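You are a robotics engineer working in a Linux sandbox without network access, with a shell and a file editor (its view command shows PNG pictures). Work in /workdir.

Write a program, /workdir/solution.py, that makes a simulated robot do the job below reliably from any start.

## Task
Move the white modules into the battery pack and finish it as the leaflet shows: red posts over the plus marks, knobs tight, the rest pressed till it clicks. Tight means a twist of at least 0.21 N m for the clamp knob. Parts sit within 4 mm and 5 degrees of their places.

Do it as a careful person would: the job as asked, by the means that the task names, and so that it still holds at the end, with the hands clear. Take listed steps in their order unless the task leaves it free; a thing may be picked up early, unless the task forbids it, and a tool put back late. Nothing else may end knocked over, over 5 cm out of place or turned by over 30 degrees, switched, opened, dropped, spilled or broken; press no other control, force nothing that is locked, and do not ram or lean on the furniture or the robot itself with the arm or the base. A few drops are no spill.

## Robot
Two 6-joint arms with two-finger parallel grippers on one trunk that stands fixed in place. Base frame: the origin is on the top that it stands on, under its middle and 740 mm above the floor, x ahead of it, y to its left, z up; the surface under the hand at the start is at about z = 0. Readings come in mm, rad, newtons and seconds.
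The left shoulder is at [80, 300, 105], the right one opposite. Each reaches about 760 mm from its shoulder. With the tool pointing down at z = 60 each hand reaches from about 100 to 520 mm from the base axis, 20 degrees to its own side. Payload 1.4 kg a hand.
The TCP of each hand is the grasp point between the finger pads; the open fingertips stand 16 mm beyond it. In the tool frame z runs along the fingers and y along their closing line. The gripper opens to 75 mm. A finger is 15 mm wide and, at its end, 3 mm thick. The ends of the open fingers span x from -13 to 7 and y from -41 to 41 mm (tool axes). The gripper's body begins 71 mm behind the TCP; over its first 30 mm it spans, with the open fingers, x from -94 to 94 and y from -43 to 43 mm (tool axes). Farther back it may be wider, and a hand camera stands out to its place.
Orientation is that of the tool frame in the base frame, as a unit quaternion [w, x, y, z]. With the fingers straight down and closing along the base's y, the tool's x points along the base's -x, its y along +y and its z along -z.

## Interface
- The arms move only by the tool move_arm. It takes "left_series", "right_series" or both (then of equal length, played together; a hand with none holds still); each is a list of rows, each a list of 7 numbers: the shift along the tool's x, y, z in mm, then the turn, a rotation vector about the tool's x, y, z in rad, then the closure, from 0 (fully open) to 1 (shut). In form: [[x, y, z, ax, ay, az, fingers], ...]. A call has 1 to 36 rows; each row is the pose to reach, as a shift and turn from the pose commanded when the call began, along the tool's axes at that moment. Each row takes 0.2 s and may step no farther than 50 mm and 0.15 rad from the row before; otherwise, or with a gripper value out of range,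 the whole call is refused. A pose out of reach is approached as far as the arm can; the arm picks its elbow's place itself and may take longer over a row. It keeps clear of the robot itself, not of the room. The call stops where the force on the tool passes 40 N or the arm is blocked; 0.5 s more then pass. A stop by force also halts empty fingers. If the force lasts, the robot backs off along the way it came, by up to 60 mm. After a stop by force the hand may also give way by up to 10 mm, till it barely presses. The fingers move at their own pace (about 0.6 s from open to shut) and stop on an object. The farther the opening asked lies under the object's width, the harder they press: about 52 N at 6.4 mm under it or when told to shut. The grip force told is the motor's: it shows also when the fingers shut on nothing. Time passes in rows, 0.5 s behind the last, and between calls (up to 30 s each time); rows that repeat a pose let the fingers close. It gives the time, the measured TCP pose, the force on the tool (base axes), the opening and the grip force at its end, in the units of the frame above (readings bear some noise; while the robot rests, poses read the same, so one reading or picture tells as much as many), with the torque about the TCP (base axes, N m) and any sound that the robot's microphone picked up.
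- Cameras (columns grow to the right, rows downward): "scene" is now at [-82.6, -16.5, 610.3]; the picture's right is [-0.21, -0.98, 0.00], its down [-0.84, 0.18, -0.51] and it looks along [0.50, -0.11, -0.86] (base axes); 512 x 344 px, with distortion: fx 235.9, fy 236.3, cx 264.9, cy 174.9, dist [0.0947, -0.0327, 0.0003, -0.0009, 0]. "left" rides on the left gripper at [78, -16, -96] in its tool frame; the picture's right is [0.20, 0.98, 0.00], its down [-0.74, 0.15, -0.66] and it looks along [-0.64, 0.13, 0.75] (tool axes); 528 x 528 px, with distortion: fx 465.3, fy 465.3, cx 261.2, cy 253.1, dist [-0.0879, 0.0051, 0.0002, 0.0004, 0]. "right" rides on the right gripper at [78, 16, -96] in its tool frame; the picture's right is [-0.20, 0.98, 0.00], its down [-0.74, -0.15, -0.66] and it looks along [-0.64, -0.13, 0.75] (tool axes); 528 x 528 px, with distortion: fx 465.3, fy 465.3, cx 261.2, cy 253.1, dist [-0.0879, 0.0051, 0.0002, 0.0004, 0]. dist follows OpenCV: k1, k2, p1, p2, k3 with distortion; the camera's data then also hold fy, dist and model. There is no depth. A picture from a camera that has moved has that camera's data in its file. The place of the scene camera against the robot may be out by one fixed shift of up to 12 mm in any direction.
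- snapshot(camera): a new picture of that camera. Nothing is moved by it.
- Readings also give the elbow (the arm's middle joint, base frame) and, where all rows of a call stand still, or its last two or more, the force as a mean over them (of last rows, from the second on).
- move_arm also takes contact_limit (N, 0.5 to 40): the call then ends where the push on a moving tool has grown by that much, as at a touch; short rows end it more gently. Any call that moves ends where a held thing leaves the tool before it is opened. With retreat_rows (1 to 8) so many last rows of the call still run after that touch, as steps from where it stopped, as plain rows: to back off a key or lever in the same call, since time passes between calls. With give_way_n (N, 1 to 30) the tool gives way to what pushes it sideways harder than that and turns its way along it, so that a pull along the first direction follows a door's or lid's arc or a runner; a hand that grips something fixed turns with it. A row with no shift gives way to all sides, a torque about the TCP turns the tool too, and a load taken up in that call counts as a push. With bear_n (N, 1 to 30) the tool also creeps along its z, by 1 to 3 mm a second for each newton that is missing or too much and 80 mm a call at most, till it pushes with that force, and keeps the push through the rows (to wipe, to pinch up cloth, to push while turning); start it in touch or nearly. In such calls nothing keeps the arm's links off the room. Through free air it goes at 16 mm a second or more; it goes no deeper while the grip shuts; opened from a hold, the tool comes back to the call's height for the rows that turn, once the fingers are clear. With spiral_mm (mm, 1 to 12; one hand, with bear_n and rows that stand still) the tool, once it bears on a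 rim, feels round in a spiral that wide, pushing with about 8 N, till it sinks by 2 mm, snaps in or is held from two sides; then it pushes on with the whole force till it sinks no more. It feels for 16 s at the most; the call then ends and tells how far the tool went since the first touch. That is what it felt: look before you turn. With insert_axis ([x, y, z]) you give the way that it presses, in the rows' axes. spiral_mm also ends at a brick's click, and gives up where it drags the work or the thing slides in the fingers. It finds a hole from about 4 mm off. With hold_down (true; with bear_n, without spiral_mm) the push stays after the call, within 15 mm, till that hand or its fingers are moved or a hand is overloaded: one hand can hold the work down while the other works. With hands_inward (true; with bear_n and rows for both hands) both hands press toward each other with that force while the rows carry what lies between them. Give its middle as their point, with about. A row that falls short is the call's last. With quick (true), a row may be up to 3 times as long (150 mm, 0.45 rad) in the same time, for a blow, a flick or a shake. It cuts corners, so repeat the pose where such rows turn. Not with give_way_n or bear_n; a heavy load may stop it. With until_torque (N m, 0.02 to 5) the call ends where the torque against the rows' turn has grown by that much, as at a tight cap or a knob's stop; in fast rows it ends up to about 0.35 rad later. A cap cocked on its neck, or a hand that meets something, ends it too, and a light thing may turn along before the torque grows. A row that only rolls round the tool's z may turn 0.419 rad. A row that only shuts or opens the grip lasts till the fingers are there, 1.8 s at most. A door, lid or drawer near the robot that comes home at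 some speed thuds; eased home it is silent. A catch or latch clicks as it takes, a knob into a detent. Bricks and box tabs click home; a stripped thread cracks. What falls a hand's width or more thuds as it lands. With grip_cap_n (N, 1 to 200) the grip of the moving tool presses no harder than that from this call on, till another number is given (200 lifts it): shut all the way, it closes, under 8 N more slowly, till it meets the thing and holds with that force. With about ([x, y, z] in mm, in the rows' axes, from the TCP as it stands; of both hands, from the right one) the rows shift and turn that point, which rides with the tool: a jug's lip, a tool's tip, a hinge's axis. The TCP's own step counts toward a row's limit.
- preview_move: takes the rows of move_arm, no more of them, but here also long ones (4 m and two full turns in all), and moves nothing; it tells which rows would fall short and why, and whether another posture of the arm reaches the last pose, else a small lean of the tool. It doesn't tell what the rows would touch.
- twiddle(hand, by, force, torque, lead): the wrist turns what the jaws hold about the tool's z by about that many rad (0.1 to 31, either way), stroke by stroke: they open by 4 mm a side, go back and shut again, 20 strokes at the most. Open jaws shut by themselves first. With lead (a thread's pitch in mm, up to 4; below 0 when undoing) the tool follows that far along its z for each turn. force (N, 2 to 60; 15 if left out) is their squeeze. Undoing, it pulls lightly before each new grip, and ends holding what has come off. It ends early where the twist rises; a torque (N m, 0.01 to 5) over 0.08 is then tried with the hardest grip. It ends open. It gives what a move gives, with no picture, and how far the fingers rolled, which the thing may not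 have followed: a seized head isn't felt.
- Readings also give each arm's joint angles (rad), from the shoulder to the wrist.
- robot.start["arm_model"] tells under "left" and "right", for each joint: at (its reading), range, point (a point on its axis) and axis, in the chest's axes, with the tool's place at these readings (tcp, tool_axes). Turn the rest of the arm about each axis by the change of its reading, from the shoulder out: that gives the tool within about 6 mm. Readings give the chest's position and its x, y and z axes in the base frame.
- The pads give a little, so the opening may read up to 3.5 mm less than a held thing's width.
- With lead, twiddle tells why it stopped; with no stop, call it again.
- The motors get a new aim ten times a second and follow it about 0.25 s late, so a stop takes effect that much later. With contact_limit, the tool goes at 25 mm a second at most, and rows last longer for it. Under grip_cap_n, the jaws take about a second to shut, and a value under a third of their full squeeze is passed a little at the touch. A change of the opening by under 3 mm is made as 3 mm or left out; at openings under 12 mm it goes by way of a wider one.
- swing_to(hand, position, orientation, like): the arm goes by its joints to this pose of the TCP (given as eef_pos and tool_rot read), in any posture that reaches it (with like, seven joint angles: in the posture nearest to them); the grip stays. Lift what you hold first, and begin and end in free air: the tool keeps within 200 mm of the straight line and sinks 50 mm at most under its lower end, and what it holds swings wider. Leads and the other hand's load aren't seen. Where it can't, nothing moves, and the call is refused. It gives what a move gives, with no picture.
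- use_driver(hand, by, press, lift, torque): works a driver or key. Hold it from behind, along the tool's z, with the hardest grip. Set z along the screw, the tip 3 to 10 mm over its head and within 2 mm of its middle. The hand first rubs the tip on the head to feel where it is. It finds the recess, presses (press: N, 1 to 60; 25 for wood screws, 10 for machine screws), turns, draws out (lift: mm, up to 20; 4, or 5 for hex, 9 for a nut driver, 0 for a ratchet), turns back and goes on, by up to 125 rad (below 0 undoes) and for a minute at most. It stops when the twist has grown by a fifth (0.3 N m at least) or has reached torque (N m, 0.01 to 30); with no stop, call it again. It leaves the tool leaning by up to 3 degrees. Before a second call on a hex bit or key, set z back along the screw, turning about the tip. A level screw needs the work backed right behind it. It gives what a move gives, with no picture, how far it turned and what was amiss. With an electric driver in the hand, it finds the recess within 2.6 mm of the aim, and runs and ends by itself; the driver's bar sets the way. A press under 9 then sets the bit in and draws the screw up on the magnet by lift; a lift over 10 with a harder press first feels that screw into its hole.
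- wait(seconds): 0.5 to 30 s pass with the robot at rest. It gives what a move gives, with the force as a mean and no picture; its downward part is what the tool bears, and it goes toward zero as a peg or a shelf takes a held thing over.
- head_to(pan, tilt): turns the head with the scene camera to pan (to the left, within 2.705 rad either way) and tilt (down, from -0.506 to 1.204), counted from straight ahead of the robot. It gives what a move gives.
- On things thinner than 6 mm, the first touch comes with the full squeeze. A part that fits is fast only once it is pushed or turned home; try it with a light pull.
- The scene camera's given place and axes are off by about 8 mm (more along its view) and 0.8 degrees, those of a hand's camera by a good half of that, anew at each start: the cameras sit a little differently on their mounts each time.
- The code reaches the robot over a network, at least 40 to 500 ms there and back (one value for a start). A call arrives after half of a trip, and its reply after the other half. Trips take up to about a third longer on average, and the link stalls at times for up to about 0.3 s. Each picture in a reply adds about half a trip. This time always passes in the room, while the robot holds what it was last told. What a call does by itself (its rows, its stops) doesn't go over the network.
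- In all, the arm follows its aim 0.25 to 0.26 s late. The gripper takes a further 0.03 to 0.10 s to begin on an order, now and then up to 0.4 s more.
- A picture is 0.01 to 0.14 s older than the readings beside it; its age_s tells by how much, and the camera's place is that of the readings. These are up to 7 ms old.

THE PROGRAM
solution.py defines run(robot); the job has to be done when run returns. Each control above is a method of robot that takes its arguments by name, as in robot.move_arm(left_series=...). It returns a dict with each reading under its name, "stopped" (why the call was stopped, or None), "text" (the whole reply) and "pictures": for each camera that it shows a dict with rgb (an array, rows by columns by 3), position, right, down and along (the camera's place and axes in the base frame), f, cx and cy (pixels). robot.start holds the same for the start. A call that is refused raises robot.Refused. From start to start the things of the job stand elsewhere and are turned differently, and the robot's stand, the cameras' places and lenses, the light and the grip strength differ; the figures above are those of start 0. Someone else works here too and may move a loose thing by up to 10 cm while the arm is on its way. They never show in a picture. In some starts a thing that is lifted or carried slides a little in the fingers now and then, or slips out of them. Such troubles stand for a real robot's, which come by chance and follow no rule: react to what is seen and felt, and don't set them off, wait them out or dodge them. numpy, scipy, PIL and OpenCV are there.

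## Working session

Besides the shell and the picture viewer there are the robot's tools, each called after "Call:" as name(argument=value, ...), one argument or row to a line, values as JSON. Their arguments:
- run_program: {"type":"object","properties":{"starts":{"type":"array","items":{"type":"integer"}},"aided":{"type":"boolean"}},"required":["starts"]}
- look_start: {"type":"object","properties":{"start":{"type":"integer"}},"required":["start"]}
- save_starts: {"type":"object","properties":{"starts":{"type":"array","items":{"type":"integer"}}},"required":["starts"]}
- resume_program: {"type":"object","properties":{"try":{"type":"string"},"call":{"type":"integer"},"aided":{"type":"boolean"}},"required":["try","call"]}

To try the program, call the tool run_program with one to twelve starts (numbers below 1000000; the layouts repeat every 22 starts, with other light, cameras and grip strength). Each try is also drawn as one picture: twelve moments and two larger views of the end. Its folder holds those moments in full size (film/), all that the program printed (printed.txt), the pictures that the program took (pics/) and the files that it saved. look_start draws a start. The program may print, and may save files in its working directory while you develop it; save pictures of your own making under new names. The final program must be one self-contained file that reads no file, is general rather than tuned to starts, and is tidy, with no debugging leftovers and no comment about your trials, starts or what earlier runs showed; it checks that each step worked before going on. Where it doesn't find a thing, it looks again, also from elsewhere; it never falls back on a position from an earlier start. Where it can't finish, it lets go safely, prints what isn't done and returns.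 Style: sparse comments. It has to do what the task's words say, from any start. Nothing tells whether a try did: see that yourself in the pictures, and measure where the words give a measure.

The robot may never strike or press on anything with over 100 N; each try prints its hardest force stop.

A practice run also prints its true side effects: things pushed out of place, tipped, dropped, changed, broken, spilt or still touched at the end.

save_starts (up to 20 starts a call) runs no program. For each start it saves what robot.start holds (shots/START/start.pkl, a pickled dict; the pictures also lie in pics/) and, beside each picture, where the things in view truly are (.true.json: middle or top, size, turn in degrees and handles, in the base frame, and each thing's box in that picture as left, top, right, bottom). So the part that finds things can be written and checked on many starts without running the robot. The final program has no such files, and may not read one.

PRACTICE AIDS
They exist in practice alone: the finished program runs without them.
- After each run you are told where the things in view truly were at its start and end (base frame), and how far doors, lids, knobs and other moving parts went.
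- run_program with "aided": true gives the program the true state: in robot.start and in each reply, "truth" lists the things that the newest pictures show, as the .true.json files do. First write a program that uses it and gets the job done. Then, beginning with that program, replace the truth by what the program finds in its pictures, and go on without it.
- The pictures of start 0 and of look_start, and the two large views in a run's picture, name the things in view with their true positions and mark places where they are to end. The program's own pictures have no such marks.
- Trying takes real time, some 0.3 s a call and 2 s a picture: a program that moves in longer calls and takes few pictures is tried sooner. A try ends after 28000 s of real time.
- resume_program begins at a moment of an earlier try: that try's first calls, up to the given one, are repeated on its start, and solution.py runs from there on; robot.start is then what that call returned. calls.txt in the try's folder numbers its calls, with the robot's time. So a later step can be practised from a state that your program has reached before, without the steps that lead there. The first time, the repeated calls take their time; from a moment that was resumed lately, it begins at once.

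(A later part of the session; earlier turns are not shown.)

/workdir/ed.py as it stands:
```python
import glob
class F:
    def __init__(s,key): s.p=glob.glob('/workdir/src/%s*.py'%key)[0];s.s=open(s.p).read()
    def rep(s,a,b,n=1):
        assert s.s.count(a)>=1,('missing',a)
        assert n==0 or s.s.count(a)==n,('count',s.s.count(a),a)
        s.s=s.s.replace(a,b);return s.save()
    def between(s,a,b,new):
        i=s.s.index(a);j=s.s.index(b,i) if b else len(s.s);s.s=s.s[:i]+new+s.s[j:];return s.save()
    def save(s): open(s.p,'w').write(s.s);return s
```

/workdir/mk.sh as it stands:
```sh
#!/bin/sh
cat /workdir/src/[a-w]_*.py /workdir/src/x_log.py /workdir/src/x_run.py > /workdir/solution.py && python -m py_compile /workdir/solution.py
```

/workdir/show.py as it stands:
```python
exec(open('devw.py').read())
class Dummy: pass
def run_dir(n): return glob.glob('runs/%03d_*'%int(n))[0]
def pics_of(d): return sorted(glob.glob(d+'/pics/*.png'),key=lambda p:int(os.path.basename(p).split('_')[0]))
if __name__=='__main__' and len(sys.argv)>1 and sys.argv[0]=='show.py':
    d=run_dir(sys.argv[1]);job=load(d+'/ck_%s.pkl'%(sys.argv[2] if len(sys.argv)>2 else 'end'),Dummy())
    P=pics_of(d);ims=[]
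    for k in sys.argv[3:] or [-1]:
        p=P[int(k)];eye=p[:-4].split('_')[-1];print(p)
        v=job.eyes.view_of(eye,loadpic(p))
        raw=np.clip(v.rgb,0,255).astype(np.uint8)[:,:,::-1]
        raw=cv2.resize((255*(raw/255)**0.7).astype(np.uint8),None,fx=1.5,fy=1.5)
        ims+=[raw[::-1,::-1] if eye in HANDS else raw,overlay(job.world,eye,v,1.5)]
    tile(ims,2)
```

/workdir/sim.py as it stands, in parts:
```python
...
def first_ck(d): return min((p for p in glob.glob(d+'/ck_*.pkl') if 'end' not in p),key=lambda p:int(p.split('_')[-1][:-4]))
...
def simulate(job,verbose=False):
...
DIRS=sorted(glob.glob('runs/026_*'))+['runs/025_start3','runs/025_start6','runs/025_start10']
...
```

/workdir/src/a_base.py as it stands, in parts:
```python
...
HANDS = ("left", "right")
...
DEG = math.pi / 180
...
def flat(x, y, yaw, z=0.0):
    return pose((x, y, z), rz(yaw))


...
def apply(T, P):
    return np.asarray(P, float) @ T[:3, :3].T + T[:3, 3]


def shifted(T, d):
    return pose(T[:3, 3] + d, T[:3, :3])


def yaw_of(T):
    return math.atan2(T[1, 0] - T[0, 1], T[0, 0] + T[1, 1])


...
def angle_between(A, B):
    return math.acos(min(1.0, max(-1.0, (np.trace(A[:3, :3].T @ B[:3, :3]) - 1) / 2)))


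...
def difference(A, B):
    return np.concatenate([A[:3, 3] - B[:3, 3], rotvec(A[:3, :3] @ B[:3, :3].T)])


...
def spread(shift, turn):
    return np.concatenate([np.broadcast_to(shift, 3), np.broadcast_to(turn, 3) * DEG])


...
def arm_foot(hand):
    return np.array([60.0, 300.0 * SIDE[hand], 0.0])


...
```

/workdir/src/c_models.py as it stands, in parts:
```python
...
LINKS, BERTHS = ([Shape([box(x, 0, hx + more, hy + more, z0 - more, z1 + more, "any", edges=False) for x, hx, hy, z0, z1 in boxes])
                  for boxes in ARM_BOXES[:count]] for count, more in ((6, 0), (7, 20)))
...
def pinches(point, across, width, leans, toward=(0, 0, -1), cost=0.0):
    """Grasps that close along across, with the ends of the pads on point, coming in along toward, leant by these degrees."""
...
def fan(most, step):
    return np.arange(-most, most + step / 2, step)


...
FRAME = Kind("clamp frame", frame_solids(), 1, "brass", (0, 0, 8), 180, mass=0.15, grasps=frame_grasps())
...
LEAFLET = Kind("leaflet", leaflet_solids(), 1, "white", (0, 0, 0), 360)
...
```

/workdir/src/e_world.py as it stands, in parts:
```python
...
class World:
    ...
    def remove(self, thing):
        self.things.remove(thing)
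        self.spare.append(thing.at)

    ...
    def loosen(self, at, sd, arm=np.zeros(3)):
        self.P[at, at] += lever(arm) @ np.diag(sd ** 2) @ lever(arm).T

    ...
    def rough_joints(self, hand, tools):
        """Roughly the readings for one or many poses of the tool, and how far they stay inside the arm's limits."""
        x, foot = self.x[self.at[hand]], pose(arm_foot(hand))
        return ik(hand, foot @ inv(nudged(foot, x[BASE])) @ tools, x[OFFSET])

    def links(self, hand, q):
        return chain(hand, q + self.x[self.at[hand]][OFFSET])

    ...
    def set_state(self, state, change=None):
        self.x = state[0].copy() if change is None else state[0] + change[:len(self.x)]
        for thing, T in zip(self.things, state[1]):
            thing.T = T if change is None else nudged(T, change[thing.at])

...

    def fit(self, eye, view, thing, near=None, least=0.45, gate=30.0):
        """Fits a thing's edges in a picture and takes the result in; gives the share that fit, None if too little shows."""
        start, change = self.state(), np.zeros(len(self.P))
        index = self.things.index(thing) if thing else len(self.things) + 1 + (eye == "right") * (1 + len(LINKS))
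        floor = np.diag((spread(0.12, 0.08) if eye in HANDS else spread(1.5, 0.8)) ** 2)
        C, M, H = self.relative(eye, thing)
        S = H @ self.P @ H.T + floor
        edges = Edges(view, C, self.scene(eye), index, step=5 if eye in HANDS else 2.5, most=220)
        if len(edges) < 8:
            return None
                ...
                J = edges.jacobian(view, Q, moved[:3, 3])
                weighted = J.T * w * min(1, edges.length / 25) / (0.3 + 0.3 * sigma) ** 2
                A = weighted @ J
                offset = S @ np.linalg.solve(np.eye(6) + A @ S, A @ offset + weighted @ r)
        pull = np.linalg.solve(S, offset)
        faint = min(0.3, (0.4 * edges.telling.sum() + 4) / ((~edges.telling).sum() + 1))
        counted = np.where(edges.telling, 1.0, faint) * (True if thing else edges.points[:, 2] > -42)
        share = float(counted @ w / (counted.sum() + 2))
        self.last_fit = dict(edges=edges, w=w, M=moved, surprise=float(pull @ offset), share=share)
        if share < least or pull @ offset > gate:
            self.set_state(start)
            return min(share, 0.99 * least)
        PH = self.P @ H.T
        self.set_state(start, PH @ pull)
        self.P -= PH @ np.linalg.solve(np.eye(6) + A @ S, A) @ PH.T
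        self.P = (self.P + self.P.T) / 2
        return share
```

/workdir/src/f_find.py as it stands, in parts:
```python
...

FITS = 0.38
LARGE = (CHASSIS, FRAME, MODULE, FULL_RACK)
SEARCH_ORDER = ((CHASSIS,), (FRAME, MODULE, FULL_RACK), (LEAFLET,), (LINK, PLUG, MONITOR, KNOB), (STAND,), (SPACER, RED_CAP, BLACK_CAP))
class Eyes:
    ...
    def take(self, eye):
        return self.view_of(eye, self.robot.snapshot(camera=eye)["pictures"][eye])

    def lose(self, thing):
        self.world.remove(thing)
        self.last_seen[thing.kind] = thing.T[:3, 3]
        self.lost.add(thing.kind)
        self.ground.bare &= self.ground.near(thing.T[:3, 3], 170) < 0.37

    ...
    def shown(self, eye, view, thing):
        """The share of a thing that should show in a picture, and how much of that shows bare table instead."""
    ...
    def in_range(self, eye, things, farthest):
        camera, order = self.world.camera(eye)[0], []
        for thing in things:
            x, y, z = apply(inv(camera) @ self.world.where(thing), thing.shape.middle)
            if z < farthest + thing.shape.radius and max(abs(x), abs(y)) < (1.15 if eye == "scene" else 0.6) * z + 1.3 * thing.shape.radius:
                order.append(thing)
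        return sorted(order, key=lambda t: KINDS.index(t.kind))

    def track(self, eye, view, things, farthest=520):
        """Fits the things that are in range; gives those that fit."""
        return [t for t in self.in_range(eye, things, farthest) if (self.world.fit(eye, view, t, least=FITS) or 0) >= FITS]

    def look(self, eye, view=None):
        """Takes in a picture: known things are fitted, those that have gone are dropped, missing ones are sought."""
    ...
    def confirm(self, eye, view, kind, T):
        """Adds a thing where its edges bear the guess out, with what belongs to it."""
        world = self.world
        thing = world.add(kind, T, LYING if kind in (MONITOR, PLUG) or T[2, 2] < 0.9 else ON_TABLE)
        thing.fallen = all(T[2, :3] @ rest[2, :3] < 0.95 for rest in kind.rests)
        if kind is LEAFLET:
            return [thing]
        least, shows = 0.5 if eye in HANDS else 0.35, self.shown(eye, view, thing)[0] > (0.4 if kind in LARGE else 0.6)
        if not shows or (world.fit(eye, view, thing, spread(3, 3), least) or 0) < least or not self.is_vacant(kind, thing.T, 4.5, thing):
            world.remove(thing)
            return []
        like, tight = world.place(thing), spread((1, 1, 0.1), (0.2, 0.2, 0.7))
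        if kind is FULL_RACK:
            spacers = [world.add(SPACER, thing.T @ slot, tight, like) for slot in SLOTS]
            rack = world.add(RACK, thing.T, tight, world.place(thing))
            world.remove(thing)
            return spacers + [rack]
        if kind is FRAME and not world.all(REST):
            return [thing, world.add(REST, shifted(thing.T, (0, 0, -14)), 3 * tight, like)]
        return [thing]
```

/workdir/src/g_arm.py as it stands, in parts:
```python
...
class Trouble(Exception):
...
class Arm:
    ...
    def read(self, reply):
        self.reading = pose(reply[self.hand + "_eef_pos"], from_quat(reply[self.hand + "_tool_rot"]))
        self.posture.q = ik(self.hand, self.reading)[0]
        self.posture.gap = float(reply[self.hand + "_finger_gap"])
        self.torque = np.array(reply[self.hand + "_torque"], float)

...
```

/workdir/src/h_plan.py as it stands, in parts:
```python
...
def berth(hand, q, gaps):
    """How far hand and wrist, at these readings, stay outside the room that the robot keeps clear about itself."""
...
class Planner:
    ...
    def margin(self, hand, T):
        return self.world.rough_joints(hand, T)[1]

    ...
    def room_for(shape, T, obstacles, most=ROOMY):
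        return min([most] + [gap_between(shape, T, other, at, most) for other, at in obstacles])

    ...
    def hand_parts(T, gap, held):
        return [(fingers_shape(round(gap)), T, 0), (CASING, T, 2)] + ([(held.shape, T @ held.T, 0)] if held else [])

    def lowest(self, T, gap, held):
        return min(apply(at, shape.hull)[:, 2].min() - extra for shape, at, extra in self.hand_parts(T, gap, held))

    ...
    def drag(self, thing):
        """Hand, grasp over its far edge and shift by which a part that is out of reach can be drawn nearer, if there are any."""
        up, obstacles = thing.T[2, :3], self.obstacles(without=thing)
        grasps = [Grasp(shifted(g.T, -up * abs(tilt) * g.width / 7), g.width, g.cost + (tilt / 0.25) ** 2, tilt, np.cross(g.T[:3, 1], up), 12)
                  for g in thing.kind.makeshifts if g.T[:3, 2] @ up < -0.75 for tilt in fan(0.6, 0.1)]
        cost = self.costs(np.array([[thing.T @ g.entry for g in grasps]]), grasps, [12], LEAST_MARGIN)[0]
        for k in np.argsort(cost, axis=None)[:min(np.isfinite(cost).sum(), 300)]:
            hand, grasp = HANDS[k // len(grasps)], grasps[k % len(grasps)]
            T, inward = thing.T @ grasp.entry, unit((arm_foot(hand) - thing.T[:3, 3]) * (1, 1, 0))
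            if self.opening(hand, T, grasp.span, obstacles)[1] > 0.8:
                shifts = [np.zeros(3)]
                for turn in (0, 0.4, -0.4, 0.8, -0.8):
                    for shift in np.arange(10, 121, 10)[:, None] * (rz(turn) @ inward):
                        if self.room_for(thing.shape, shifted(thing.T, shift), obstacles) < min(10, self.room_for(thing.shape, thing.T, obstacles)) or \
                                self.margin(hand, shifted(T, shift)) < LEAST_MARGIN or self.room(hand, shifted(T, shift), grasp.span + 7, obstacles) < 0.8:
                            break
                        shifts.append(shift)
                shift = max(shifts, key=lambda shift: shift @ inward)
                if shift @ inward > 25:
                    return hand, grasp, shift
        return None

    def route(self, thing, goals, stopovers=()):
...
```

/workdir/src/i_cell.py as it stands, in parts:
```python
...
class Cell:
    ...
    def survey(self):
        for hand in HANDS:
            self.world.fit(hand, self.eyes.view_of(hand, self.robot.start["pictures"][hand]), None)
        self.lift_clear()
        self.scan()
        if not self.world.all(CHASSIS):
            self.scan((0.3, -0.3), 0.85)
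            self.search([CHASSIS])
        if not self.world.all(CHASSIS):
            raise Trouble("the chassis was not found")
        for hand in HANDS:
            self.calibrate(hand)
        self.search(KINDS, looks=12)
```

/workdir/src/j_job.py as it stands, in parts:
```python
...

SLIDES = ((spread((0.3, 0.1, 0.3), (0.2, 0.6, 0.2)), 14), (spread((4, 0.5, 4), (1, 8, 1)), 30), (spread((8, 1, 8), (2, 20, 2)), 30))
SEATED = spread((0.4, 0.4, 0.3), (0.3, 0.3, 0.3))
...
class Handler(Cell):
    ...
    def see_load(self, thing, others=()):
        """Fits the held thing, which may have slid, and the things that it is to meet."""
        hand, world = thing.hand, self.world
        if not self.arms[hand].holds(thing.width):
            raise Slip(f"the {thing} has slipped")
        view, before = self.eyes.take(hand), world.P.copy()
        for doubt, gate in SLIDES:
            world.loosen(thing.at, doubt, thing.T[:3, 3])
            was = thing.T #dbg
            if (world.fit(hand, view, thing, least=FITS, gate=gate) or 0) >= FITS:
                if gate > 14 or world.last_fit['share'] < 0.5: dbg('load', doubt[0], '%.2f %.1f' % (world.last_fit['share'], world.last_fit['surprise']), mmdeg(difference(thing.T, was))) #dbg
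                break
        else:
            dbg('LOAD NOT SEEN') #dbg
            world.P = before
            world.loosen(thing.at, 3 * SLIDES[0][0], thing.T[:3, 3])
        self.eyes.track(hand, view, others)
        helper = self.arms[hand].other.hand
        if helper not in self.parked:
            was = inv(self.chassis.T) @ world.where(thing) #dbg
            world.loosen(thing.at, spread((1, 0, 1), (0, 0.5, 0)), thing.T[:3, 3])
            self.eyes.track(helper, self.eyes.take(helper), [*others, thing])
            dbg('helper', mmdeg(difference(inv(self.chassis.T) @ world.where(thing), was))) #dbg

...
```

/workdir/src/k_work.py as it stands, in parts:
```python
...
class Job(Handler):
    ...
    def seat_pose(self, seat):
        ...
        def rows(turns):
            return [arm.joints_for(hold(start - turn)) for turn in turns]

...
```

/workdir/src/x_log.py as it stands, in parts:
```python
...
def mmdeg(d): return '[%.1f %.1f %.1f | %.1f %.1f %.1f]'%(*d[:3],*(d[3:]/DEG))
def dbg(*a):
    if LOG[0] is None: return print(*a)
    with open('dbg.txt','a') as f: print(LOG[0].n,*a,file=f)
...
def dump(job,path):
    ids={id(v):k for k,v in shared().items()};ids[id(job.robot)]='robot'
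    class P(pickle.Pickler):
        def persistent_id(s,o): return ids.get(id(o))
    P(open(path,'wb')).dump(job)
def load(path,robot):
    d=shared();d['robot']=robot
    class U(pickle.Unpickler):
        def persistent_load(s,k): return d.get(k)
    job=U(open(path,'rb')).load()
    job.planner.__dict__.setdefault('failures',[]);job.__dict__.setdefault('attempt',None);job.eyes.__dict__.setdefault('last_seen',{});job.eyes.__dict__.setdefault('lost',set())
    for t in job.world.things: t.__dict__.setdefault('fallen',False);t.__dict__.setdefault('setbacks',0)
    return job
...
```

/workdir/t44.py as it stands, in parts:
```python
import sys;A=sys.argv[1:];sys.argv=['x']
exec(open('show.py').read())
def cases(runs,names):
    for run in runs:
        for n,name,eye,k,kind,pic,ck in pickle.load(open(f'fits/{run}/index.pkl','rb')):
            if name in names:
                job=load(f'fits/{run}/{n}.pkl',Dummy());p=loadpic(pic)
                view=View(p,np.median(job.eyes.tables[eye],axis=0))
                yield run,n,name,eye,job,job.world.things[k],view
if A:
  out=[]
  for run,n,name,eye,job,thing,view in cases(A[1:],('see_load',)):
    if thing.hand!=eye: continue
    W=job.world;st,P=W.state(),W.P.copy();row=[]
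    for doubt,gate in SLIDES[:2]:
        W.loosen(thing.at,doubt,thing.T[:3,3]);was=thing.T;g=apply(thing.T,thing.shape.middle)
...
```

```bash
cd /workdir && python - <<'E'
from ed import F
e=F('e')
e.rep('''    def fit(self, eye, view, thing, near=None, least=0.45, gate=30.0):
        """Fits a thing's edges in a picture and takes the result in; gives the share that fit, None if too little shows."""''',
'''    def fit(self, eye, view, thing, near=None, least=0.36, gate=30.0):
        """Fits a thing's edges in a picture; if the least share of them fits, takes the result in and gives its merit."""''')
e.rep('''        self.last_fit = dict(edges=edges, w=w, M=moved, surprise=float(pull @ offset), share=share)
''','''        self.last_fit = dict(edges=edges, w=w, M=moved, surprise=float(pull @ offset), share=share) #dbg
''')
e.rep('''            return min(share, 0.99 * least)
''','''            return None
''')
e.rep('''        self.P = (self.P + self.P.T) / 2
        return share
''','''        self.P = (self.P + self.P.T) / 2
        return share - 0.004 * pull @ offset
''')
f=F('f')
f.rep('''FITS = 0.38
''','')
f.rep('''if (self.world.fit(eye, view, t, least=FITS) or 0) >= FITS]''','''if self.world.fit(eye, view, t)]''')
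f.rep('''if not shows or (world.fit(eye, view, thing, spread(3, 3), least) or 0) < least or not''','''if not shows or not world.fit(eye, view, thing, spread(3, 3), least) or not''')
F('i').rep('''self.robot.start["pictures"][hand]), None)''','''self.robot.start["pictures"][hand]), None, least=0.45)''')
j=F('j')
j.between('SLIDES = (','SEATED','''SLIDES = (spread((0.3, 0.1, 0.3), (0.2, 0.6, 0.2)), spread((4, 0.5, 4), (1, 6, 1)), spread((8, 1, 8), (2, 20, 2)))
''')
j.between('        view, before = self.eyes.take(hand)','        self.eyes.track(hand, view, others)','''        view = self.eyes.take(hand)
        was = thing.T #dbg
        state, P = world.state(), world.P
        best = (0.2, state, P)
        for level, doubt in enumerate(SLIDES):
            world.set_state(state)
            world.P = P.copy()
            world.loosen(thing.at, doubt, thing.T[:3, 3])
            merit = (world.fit(hand, view, thing, least=0.28, gate=45) or 0) - 0.11 * level
            best = max(best, (merit, world.state(), world.P), key=lambda option: option[0])
            if best[0] > 0.66 - 0.33 * level:
                break
        world.set_state(best[1])
        world.P = best[2]
        if best[0] < 0.4 or np.linalg.norm(apply(thing.T, thing.shape.middle) - apply(was, thing.shape.middle)) > 2.5 or angle_between(was, thing.T) > 3 * DEG: dbg('load %.2f' % best[0], mmdeg(difference(thing.T, was))) #dbg
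''')
E
./mk.sh; cat > t45.py <<'E'
import sys;B=sys.argv[1:];sys.argv=['x']
exec(open('t44.py').read())
out=[]
for run,n,name,eye,job,thing,view in cases(B[1:],('see_target','check','take_hold')):
    W=job.world;st,P=W.state(),W.P.copy();W.last_fit=dict(share=-1,surprise=0)
    known=[t for t in W.things if t.kind is not LEAFLET and not t.hand]
    for t in job.eyes.in_range(eye,known,520):
        W.last_fit=dict(share=-1,surprise=0);W.fit(eye,view,t)
        if t is thing: out.append((run,n,name,thing.kind.name,W.last_fit['share'],W.last_fit['surprise'],*job.eyes.shown(eye,view,thing)));break
    else: out.append((run,n,name,thing.kind.name,-2,0,0,0))
pickle.dump(out,open('/tmp/l%s.pkl'%B[0],'wb'))
E
export OMP_NUM_THREADS=1 OPENBLAS_NUM_THREADS=1; python t45.py 0 029_start22 029_start24 & python t45.py 1 029_start3 029_start36; wait; python - <<'E'
import pickle,numpy as np
L=pickle.load(open('/tmp/l0.pkl','rb'))+pickle.load(open('/tmp/l1.pkl','rb'))
for k in sorted({l[3] for l in L}):
    print(k,*[(nm,np.percentile([l[4] for l in L if l[3]==k and l[2]==nm] or [0],[0,10,50]).round(2)) for nm in ('see_target','take_hold','check')])
for l in L:
    if l[4]<0.42 or l[5]>16: print(l[0][9:],*l[1:4],'%.2f %.0f shown %.2f bare %.2f'%l[4:])
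E
```

```text
black cap ('see_target', array([0.69, 0.7 , 0.77])) ('take_hold', array([0.66, 0.68, 0.71])) ('check', array([0.64, 0.66, 0.72]))
busbar link ('see_target', array([0.51, 0.54, 0.61])) ('take_hold', array([0.45, 0.46, 0.52])) ('check', array([0.5 , 0.64, 0.72]))
cell monitor ('see_target', array([0.13, 0.62, 0.72])) ('take_hold', array([0.32, 0.37, 0.64])) ('check', array([0.71, 0.72, 0.75]))
clamp frame ('see_target', array([0.37, 0.38, 0.44])) ('take_hold', array([0.44, 0.46, 0.57])) ('check', array([0.61, 0.61, 0.64]))
clamp knob ('see_target', array([0.05, 0.55, 0.58])) ('take_hold', array([0.5 , 0.5 , 0.54])) ('check', array([0.53, 0.54, 0.59]))
cooling spacer ('see_target', array([0.37, 0.49, 0.6 ])) ('take_hold', array([0.29, 0.34, 0.62])) ('check', array([0.29, 0.35, 0.53]))
module ('see_target', array([0.56, 0.66, 0.78])) ('take_hold', array([0.52, 0.61, 0.68])) ('check', array([0.67, 0.69, 0.75]))
red cap ('see_target', array([0.61, 0.62, 0.68])) ('take_hold', array([0.57, 0.58, 0.63])) ('check', array([0.63, 0.64, 0.67]))
service plug ('see_target', array([0.07, 0.52, 0.65])) ('take_hold', array([0.01, 0.38, 0.56])) ('check', array([0.62, 0.62, 0.62]))
22 204 check cooling spacer 0.38 3 shown 0.75 bare 0.02
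22 226 check cooling spacer 0.29 1 shown 0.75 bare 0.00
22 670 see_target cell monitor 0.74 20 shown 0.90 bare 0.00
22 677 take_hold cell monitor 0.40 4 shown 1.00 bare 0.00
22 733 see_target cell monitor 0.63 33 shown 1.00 bare 0.07
22 778 take_hold cell monitor 0.37 16 shown 1.00 bare 0.00
22 827 take_hold service plug 0.01 0 shown 1.00 bare 0.52
22 833 see_target service plug 0.07 0 shown 1.00 bare 0.48
24 179 see_target cooling spacer 0.37 6 shown 0.60 bare 0.28
24 181 take_hold cooling spacer 0.31 6 shown 0.72 bare 0.36
24 195 check cooling spacer 0.32 18 shown 0.58 bare 0.01
24 201 see_target cooling spacer 0.38 16 shown 0.59 bare 0.43
24 203 take_hold cooling spacer 0.29 1 shown 0.66 bare 0.48
24 222 check cooling spacer 0.31 20 shown 0.48 bare 0.01
24 723 see_target cell monitor 0.13 14 shown 1.00 bare 0.47
24 734 take_hold cell monitor 0.37 4 shown 1.00 bare 0.01
3 47 take_hold module 0.68 48 shown 0.98 bare 0.03
3 353 check clamp frame 0.67 16 shown 0.33 bare 0.00
3 386 see_target clamp knob 0.05 1 shown 0.78 bare 0.32
36 124 see_target module 0.67 25 shown 0.84 bare 0.02
36 132 see_target module 0.64 38 shown 0.96 bare 0.57
36 181 see_target cooling spacer 0.49 35 shown 0.71 bare 0.15
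36 188 see_target cooling spacer 0.51 34 shown 0.71 bare 0.13
36 216 see_target cooling spacer 0.44 22 shown 0.70 bare 0.04
36 218 take_hold cooling spacer 0.32 10 shown 0.77 bare 0.08
36 239 take_hold cooling spacer 0.41 11 shown 0.71 bare 0.10
36 254 check cooling spacer 0.39 10 shown 0.58 bare 0.01
36 260 take_hold cooling spacer 0.38 6 shown 0.66 bare 0.20
36 277 check cooling spacer 0.37 17 shown 0.48 bare 0.01
36 323 check cooling spacer 0.38 14 shown 0.75 bare 0.01
36 327 see_target clamp frame 0.37 12 shown 0.34 bare 0.00
36 332 see_target clamp frame 0.38 14 shown 0.35 bare 0.00
36 337 see_target clamp frame 0.39 8 shown 0.36 bare 0.00
36 664 take_hold black cap 0.78 20 shown 1.00 bare 0.65
36 706 take_hold cell monitor 0.32 3 shown 1.00 bare 0.00
36 774 take_hold service plug 0.38 2 shown 1.00 bare 0.01
```

```bash
cd /workdir && python - <<'E'
from ed import F
j=F('j')
j.between('    def see_target(','    def see_load','''    def sees(self, hand, thing):
        """Whether a thing shows about where it is thought to be."""
        view = self.eyes.take(hand)
        if thing in self.eyes.look(hand, view):
            return True
        if thing in self.world.things:
            self.world.loosen(thing.at, spread((4, 4, 1.5), (1.5, 1.5, 4)) * (1 if thing.loose else 0.3))
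            dbg('second fit', thing) #dbg
            return bool(self.world.fit(hand, view, thing, least=0.27))
        return False

    def see_target(self, hand, thing, sd):
        self.world.loosen(thing.at, sd)
        if not self.sees(hand, thing):
            self.eyes.lose(thing)
            raise Trouble(f"the {thing} is not where it was")

''')
j.rep('''            if attempt == (thing.kind is not FRAME) and stop.base:
''','''            if attempt == (thing.kind is not FRAME and not stop.cost):
''')
f=F('f')
f.rep('''        self.world.remove(thing)
        self.last_seen[thing.kind]''','''        if thing in self.world.things:
            self.world.remove(thing)
        self.last_seen[thing.kind]''')
k=F('k')
k.rep('''        if thing in self.eyes.look(hand):
            return
''','''        if self.sees(hand, thing):
            return
''')
k.rep('''            drag = min(np.linalg.norm(thing.T[:3, 3] - arm_foot(hand)) for hand in HANDS) > 400 and self.planner.drag(thing)
''','''            drag = self.planner.drag(thing)
''')
h=F('h')
h.rep('''        up, obstacles = thing.T[2, :3], self.obstacles(without=thing)
''','''        if min(np.linalg.norm(thing.T[:3, 3] - arm_foot(hand)) for hand in HANDS) < 400:
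            return None
        up, obstacles = thing.T[2, :3], self.obstacles(without=thing)
''')
E
./mk.sh; cat t32.py; export OMP_NUM_THREADS=1 OPENBLAS_NUM_THREADS=1; python sim.py 1 & python t32.py 41; wait
```

```text
import sys;A=sys.argv[1:];sys.argv=['x']
exec(open('sim.py').read())
def at(job,t,T0,name,G):
    P=job.planner;obs=P.obstacles(without=t);rows=[]
    for h in HANDS:
        for g in G:
            T=T0@g.entry;m=P.margin(h,T);lean=math.acos(-T[2,2])
            if m>-0.05 and lean<1.2: rows.append((round(float(m),2),round(float(P.margin(h,shifted(T,(0,0,30)))),2),round(float(P.opening(h,T,g.span,obs)[1]),1),int(lean/DEG),h[0],int(g.width),int(math.acos(-g.T[2,2])/DEG)))
    rows.sort(key=lambda r:-min(r[0],0.1)*30-min(r[2],3))
    good=[r for r in rows if r[0]>0.085 and r[1]>0.065 and r[2]>0.8]
    print('   ',name,T0[:2,3].round(),len(rows),'good',sorted({r[4]+'%d/%d'%r[5:] for r in good}),rows[:3] if not good else '')
def HOOK(job,t,free):
    print(' ',t);G=t.kind.grasps
    if t.kind is MODULE: G=[Grasp(g.T,g.width,0,s) for g in t.kind.makeshifts for s in fan(0.42,0.14)]
    at(job,t,t.T,'pick',G)
    if t.kind is MODULE: return
    at(job,t,job.seat_pose(free[0]),'seat',G)
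    for s in job.world.all(STAND):
        for turn in (0,math.pi): at(job,t,s.T@flat(44 if t.kind is PLUG else -44,0,turn,6.7),'stand %d'%(yaw_of(s.T)/DEG),G)
    print('   spots',[tuple(map(int,p[:2])) for p in job.planner.spots(t)])
for d in DIRS:
    if d.split('start')[-1] in A: print(d[-7:]);simulate(load(first_ck(d),Dummy()))
start41
  cell monitor
    pick [191. 571.] 10 good ['l56/101', 'l56/107', 'l56/113', 'l56/119', 'l56/77', 'l56/83', 'l56/89', 'l56/95'] 
    seat [158. 306.] 36 good [] [(0.24, 0.1, -7.0, 17, 'l', 56, 17), (0.15, 0.01, -12.3, 50, 'l', 21, 49), (0.19, 0.06, -13.0, 23, 'l', 56, 23)]
    stand -16 [143. 743.] 29 good ['l56/11', 'l56/17', 'l56/23', 'l56/29', 'l56/35', 'l56/41', 'l56/47', 'l56/53'] 
    stand -16 [143. 743.] 29 good ['l56/11', 'l56/17', 'l56/23', 'l56/29', 'l56/35', 'l56/41', 'l56/47', 'l56/53'] 
23 missing ['plug stand'] modu 0R 0R 3LtR 9*LtR | spac 0R 0R 1R 1R 1R | fram 1R | knob 1R 7RtL | link 1R 1R 1R | cap 0R | cap 0R | moni 2L | plug 14LtRuR 15s
26 missing [] modu 0L 0L 2L 4LtR | spac 0R 0R 0R 1R 1R | fram 1R | knob 1R 4RtL | link 0R 0R 1R | cap 1R | cap 0R | moni 6LsL | plug 6L 4s
30 missing [] modu 0L 0L 1L 3L | spac 0R 0R 0R 1R 2R | fram 1R | knob 0R 7RtL | link 0R 1R 5RtR | cap 0R | cap 0R | moni 8LtL | plug 6LtL 21s
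34 missing [] modu 0R 0R 3LtR 3LtR | spac 0R 0R 0R 1R 1R | fram 1R | knob 1R 1R | link 0R 1R 1R | cap 0R | cap 1R | moni 12LtR | plug 14LtLuR 25s
38 missing [] modu 0L 0L 0L drag34/119 8*LtL | spac 1R 2L 2R 2L 3RtL | fram 1L | knob 3RtL 4R | link 0L 2R 3RtL | cap 0R | cap 3RtL | moni 8LuL | plug 6LtR 11s
3 missing [] modu 0L 0L 3LtL 3LtR | spac 0R 1R 1R 3RtL 3RtL | fram 1L | knob 0L 2R | link 1R 1R 4RtL | cap 1R | cap 1R | moni 12*LtR | plug 6LtR 9s
10 missing ['busbar link', 'clamp knob'] modu 0L 0L 0L 2L | spac 0R 0R 0R 1R 1R | fram 1L | knob 4RtR | link 0R 1R | cap 1R | cap 0R | moni 7LsL | plug 12LtLsL 10sTraceback (most recent call last):
  File "/workdir/t32.py", line 22, in <module>
    if d.split('start')[-1] in A: print(d[-7:]);simulate(load(first_ck(d),Dummy()))
                                                ~~~~~~~~^^^^^^^^^^^^^^^^^^^^^^^^^^^
  File "<string>", line 21, in simulate
  File "/workdir/t32.py", line 20, in HOOK
    print('   spots',[tuple(map(int,p[:2])) for p in job.planner.spots(t)])
                                                     ~~~~~~~~~~~~~~~~~^^^
TypeError: Planner.spots() missing 1 required positional argument: 'most'
```

```bash
cd /workdir && cat > t46.py <<'E'
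import sys;A=sys.argv[1:];sys.argv=['x']
exec(open('sim.py').read())
def HOOK(job,t,free):
    P=job.planner;W=job.world;obs=P.obstacles(without=t);T0=job.seat_pose(free[0]);print(T0[:3,3],yaw_of(T0)/DEG);rows=[]
    G=[(x,z,a,s,g,'Y') for x in (-20,0,20) for z in (41,) for a in fan(66,6) for s,g in enumerate(pinches((x,0,z),Y,21.8,[a]))]+[(0,z,a,s,g,'X') for z in (32,42) for a in fan(66,6) for s,g in enumerate(pinches((0,0,z),X,56.4,[a]))]
    for h in HANDS:
        for x,z,a,s,g,ax in G:
            T=T0@g.T;q,m=W.rough_joints(h,T);gap=g.width+7
            if m>0.0:
                b=berth(h,q[None],gap)[0];fr=W.links(h,q)
                r=[P.room_for(sh,at,obs,30)-e for sh,at,e in P.hand_parts(T,gap,None)]+[min(P.room_for(sh,at,obs,38)-8 for sh,at in list(zip(LINKS,fr))[2:]),P.lowest(T,gap,None)]
                rows.append((min(b-3,*r),h,ax,x,z,a,s,round(float(m),2),round(float(P.margin(h,shifted(T,(0,0,25)))),2),'berth %.0f'%b,np.array(r).round(0),(q/DEG).round()))
    for r in sorted(rows,key=lambda r:-r[0])[:12]: print('%.1f'%r[0],*r[1:])
    raise SystemExit
for d in DIRS:
    if d.split('start')[-1] in A: simulate(load(first_ck(d),Dummy()))
E
export OMP_NUM_THREADS=1 OPENBLAS_NUM_THREADS=1; python t46.py 41
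```

```text
[157.87 306.27  11.6 ] -87.59626786104499
-0.6 left Y -20 41 48.0 1 0.13 0.02 berth 2 [ 9. 11. 14. 25.] [ 61.  12. 134.  81.  23. -17.]
-1.4 left Y -20 41 54.0 1 0.1 -0.0 berth 2 [ 7. 11. 11. 12.] [ 63.  19. 133.  82.  24. -14.]
-2.1 left Y -20 41 60.0 1 0.08 -0.03 berth 1 [ 5. 11. 10. -1.] [ 63.  25. 132.  84.  25. -11.]
-4.5 left Y -20 41 42.0 1 0.15 0.04 berth -2 [10. 11. 16. 38.] [ 60.   6. 136.  79.  21. -21.]
-7.0 left X 0 42 24.0 1 0.15 0.04 berth 4 [-7. -4. 14. 46.] [  3.   1. 128.  79.   0.   6.]
-7.8 left X 0 42 18.0 1 0.19 0.08 berth -2 [-8.  5. 25. 46.] [  3.  -6. 131.  77.   1.   6.]
-7.9 left Y 0 41 60.0 1 0.12 0.01 berth -5 [-0.  7. 10. -1.] [ 61.  22. 136.  81.  28. -13.]
-8.6 left Y -20 41 36.0 1 0.17 0.06 berth -6 [11. 11. 21. 44.] [ 58.  -0. 137.  78.  20. -24.]
-8.8 left X 0 32 18.0 1 0.24 0.13 berth -4 [-9. -5. 17. 36.] [  3.  -5. 132.  74.   1.   6.]
-9.6 left Y 0 41 54.0 1 0.14 0.03 berth -7 [ 3. 11. 10. 12.] [ 60.  15. 137.  80.  27. -16.]
-10.5 left X 0 42 12.0 1 0.23 0.12 berth -7 [-6. 13. 30. 47.] [  3. -12. 133.  75.   1.   6.]
-11.7 left X 0 42 30.0 1 0.11 0.0 berth 8 [ -9. -12.   4.  45.] [  3.   7. 125.  82.   0.   6.]
```

Call:
look_start(
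  start=41,
)

```text
t: 0.0
left_eef_pos: [396.8, 291.9, 118.4]
left_tool_rot: [-0.004, -0.004, 1.0, -0.01]
left_contact_force: [-0.1, -0.5, -0.8]
left_torque: [-0.02, -0.01, -0.03]
left_finger_gap: 75.0
left_grasp_force: 0.0
left_joint angles: [0.012, 0.431, 0.0, 1.325, 1.391, 1.552, 0.021]
left_elbow: [189.9, 298.1, 345.0]
right_eef_pos: [399.7, -292.5, 122.9]
right_tool_rot: [-0.003, 0.003, 1.0, 0.009]
right_contact_force: [1.1, 0.7, 0.3]
right_torque: [0.03, -0.01, 0.0]
right_finger_gap: 75.0
right_grasp_force: 0.1
right_joint angles: [0.01, 0.445, 0.0, 1.288, 1.414, 1.553, 0.017]
right_elbow: [194.0, -299.0, 343.0]
chest position: [-0.1, 0.0, 105.0]
chest axes: [[1.0, 0.0, 0.0], [0.0, 1.0, 0.0], [0.0, 0.0, 1.0]]
head pan, tilt: [0.476, 1.094]
pictures: runs/031_start41/pics/000_scene.png, runs/031_start41/pics/000_right.png, runs/031_start41/pics/000_left.png
```

View /workdir/runs/031_start41/pics/000_scene.png

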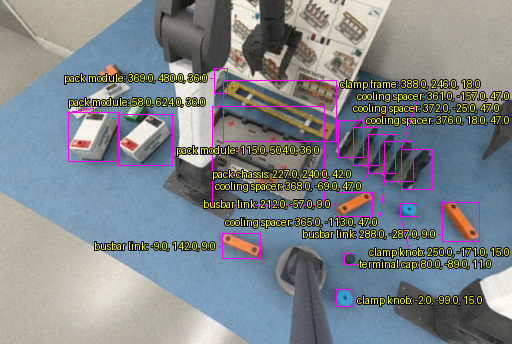

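```bash
cd /workdir && sed -i 's/for x in (-20,0,20) for z in (41,) for a in fan(66,6)/for x in (-25,-20,20,25) for z in (30,36,41,45) for a in fan(66,4)/' t46.py && export OMP_NUM_THREADS=1 OPENBLAS_NUM_THREADS=1; python t46.py 41; python - <<'E'
import pickle,glob,json
for s in range(22):
    try:
        d=json.load(open(f'shots/{s}/pics/000_scene.true.json'))
    except Exception as e: print(s,'-');continue
    for t in d if isinstance(d,list) else d.get('things',d):
        if t['name']=='pack chassis': print(s,t['centre'][:2],t['yaw'],end=' | ')
E
```

```text
[157.87 306.27  11.6 ] -87.59626786104499
3.1 left Y -25 45 50.0 1 0.1 -0.01 berth 6 [11. 11. 18. 24.] [ 63.  15. 133.  82.  23. -16.]
2.1 left Y -25 36 46.0 1 0.15 0.04 berth 5 [ 7. 11. 14. 24.] [ 62.  12. 134.  79.  22. -18.]
2.1 left Y -25 41 50.0 1 0.11 0.01 berth 5 [ 9. 11. 15. 20.] [ 63.  15. 133.  81.  23. -16.]
1.7 left Y -25 41 46.0 1 0.13 0.02 berth 5 [11. 11. 18. 29.] [ 62.  11. 134.  80.  22. -18.]
1.7 left Y -25 45 54.0 1 0.08 -0.03 berth 5 [ 9. 11. 16. 16.] [ 63.  19. 132.  83.  24. -14.]
1.2 left Y -25 36 50.0 1 0.14 0.03 berth 4 [ 7. 11. 13. 15.] [ 63.  16. 133.  80.  23. -16.]
1.1 left Y -25 45 46.0 1 0.11 0.0 berth 4 [12. 11. 19. 33.] [ 62.  10. 133.  81.  22. -18.]
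1.0 left Y -25 41 54.0 1 0.1 -0.01 berth 4 [ 7. 11. 14. 12.] [ 63.  19. 132.  83.  24. -14.]
1.0 left Y -25 30 46.0 1 0.18 0.07 berth 4 [ 7. 11. 11. 18.] [ 62.  13. 135.  78.  22. -18.]
0.6 left Y -25 45 58.0 1 0.06 -0.04 berth 4 [ 7. 11. 16.  7.] [ 64.  23. 131.  85.  25. -12.]
0.6 left Y -25 36 54.0 1 0.12 0.01 berth 4 [ 7. 11. 13.  7.] [ 63.  20. 132.  81.  24. -14.]
0.5 left Y -25 30 50.0 1 0.16 0.05 berth 4 [ 5. 11. 10.  9.] [ 63.  17. 134.  79.  23. -16.]
0 [293.0, -150.0] 95.0 | 1 [328.0, -159.0] -91.0 | 2 [334.0, 282.0] -89.0 | 3 [330.0, 54.0] -92.0 | 4 [221.0, -51.0] -88.0 | 5 [245.0, 0.0] -79.0 | 6 [258.0, 122.0] 93.0 | 7 [272.0, 122.0] 89.0 | 8 [277.0, -45.0] -91.0 | 9 [339.0, 79.0] -91.0 | 10 [280.0, 16.0] 109.0 | 11 [331.0, 147.0] -92.0 | 12 [332.0, -266.0] -88.0 | 13 [321.0, 150.0] -90.0 | 14 [334.0, 279.0] -88.0 | 15 [295.0, 252.0] -95.0 | 16 [329.0, 146.0] -89.0 | 17 [310.0, 48.0] -92.0 | 18 [280.0, -127.0] -91.0 | 19 [227.0, 240.0] -87.0 | 20 -
21 -
```

```bash
cd /workdir && cat > t47.py <<'E'
import sys;A=sys.argv[1:];sys.argv=['x']
exec(open('sim.py').read())
d=[d for d in DIRS if d.endswith('start41')][0]
for dx,dy,a in eval(A[0]):
    job=load(first_ck(d),Dummy());c=job.chassis;c.T=shifted(c.T@flat(0,0,a*DEG),(dx,dy,0))
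    print(dx,dy,a,'room %.0f'%job.planner.room_for(c.shape,c.T,job.planner.obstacles(without=c),40),simulate(job,True),flush=True)
E
export OMP_NUM_THREADS=1 OPENBLAS_NUM_THREADS=1; python t47.py "[(12,0,0),(20,0,0)]" & python t47.py "[(28,0,0),(36,0,0)]"; wait
```

```text
12 0 0 room 13 modu 0L0 0L0 0L0 11*L30(80,510)L0 | spac 0L20 1L20 1L30 3R0(260,-10)L9 3R0(260,-10)L9 | fram 1L15 | knob 3L0 4R0(120,0)L0 | link 1L0 1L0 4R0(140,-20)L0 | cap 1R23 | cap 0L11 | moni NONE(191,570,11) | plug 16*L13(96,-113)L36
28 0 0 room -2 modu 0L0 0L0 0L0 11*L30(80,510)L0 | spac 0L20 1L20 1L30 2R30 3R0(130,10)L9 | fram 1L16 | knob 3L0 4R0(90,110)L0 | link 1L0 1L0 4R0(140,-10)L0 | cap 1R23 | cap 0L11 | moni 18L1(128,-17)R36(220,-39)L39 | plug 16*L13(96,-113)L36
20 0 0 room 6 modu 0L0 0L0 0L0 11*L30(80,510)L0 | spac 0L20 1L20 1L30 2R30 3R0(130,10)L9 | fram 1L16 | knob 3L0 4R0(90,110)L0 | link 1L0 1L0 4R0(140,-20)L0 | cap 1R23 | cap 0L11 | moni 20L1(128,-17)R36(190,-99)L49 | plug 16*L13(96,-113)L36
36 0 0 room -4 modu 0L0 0L0 0L0 11*L30(80,510)L0 | spac 0L20 1L20 1L30 2L40 3R0(130,10)L9 | fram 4L7 | knob 3L0 4R0(100,110)L0 | link 1L0 1L0 4R0(140,-10)L0 | cap 1R23 | cap 0L11 | moni 16L1(128,-17)R36(149,-29)L9 | plug 16*L13(96,-113)L36
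```

```bash
cd /workdir && python - <<'E'
from ed import F
c=F('c')
c.rep('''grasps=pinches((0, 0, 32), X, 56.4, fan(120, 6)) + pinches((0, 0, 41), Y, 21.8, fan(50, 10)),''','''grasps=pinches((0, 0, 32), X, 56.4, fan(120, 6)) +
               [g for x in fan(16, 16) for g in pinches((x, 0, 41), Y, 21.8, fan(48, 8), cost=abs(x) / 12)],''')
E
./mk.sh; export OMP_NUM_THREADS=1 OPENBLAS_NUM_THREADS=1; sed -i 's/True),flush/True).split("cap")[-1],flush/' t47.py; python t47.py "[(10,0,0),(15,0,0),(20,0,0)]" & python t47.py "[(18,0,-5),(18,0,5),(20,-25,0)]"; wait
```

```text
10 0 0 room 15  0L11 | moni NONE(191,570,11) | plug 16*L13(96,-113)L36
18 0 -5 room 17  0L11 | moni 17L1(128,-27)R36(220,-39)L39 | plug 20*L13(243,-26)R48(180,20)L0
15 0 0 room 11  0L11 | moni 22L1(128,-27)R36(220,-39)L39 | plug 16*L13(96,-113)L36
18 0 5 room -1  0L11 | moni NONE(191,570,11) | plug 15*L13(96,-113)L36
20 -25 0 room 5  0L11 | moni 19L1(128,-47)R36(149,-59)L15 | plug 15*L13(76,-123)L36
20 0 0 room 6  0L11 | moni 21L1(128,-17)R36(190,-99)L47 | plug 16*L13(96,-113)L36
```

```bash
cd /workdir && echo '{}' > cfg.json && cat mk.sh && wc -l src/*.py && ls
```

```text
#!/bin/sh
cat /workdir/src/[a-w]_*.py /workdir/src/x_log.py /workdir/src/x_run.py > /workdir/solution.py && python -m py_compile /workdir/solution.py
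   219 src/a_base.py
   169 src/b_shapes.py
   231 src/c_models.py
   192 src/d_view.py
   263 src/e_world.py
   290 src/f_find.py
   201 src/g_arm.py
   341 src/h_plan.py
   107 src/i_cell.py
   225 src/j_job.py
   274 src/k_work.py
    52 src/x_log.py
    20 src/x_run.py
  2584 total
__pycache__
bound.pkl
bound2.pkl
cfg.json
colours.pkl
crop.py
dev.py
devw.py
e1.py
ed.py
exp1.py
exp2.py
exp3.py
fitgeo.py
fits
fitshow.py
kin.pkl
kin0.py
mk.sh
mkfits.py
mont.py
mounts.pkl
parts0.py
pics
plot.py
pv.py
rp.py
runs
s0.txt
s1.txt
session.pkl
shots
show.py
sim.py
solution.py
src
src_v29
start0
t1.py
t10.py
t11.py
t12.py
t13.py
t14.py
t15.py
t16.py
t17.py
t18.py
t2.py
t20.py
t21.py
t22.py
t23.py
t24.py
t25.py
t26.py
t27.py
t28.py
t29.py
t3.py
t30.py
t31.py
t32.py
t33.py
t34.py
t35.py
t36.py
t37.py
t38.py
t39.py
t4.py
t40.py
t41.py
t42.py
t43.py
t44.py
t45.py
t46.py
t47.py
t5.py
t6.py
t7.py
t8.py
t9.py
v
x_explore_old.py
```

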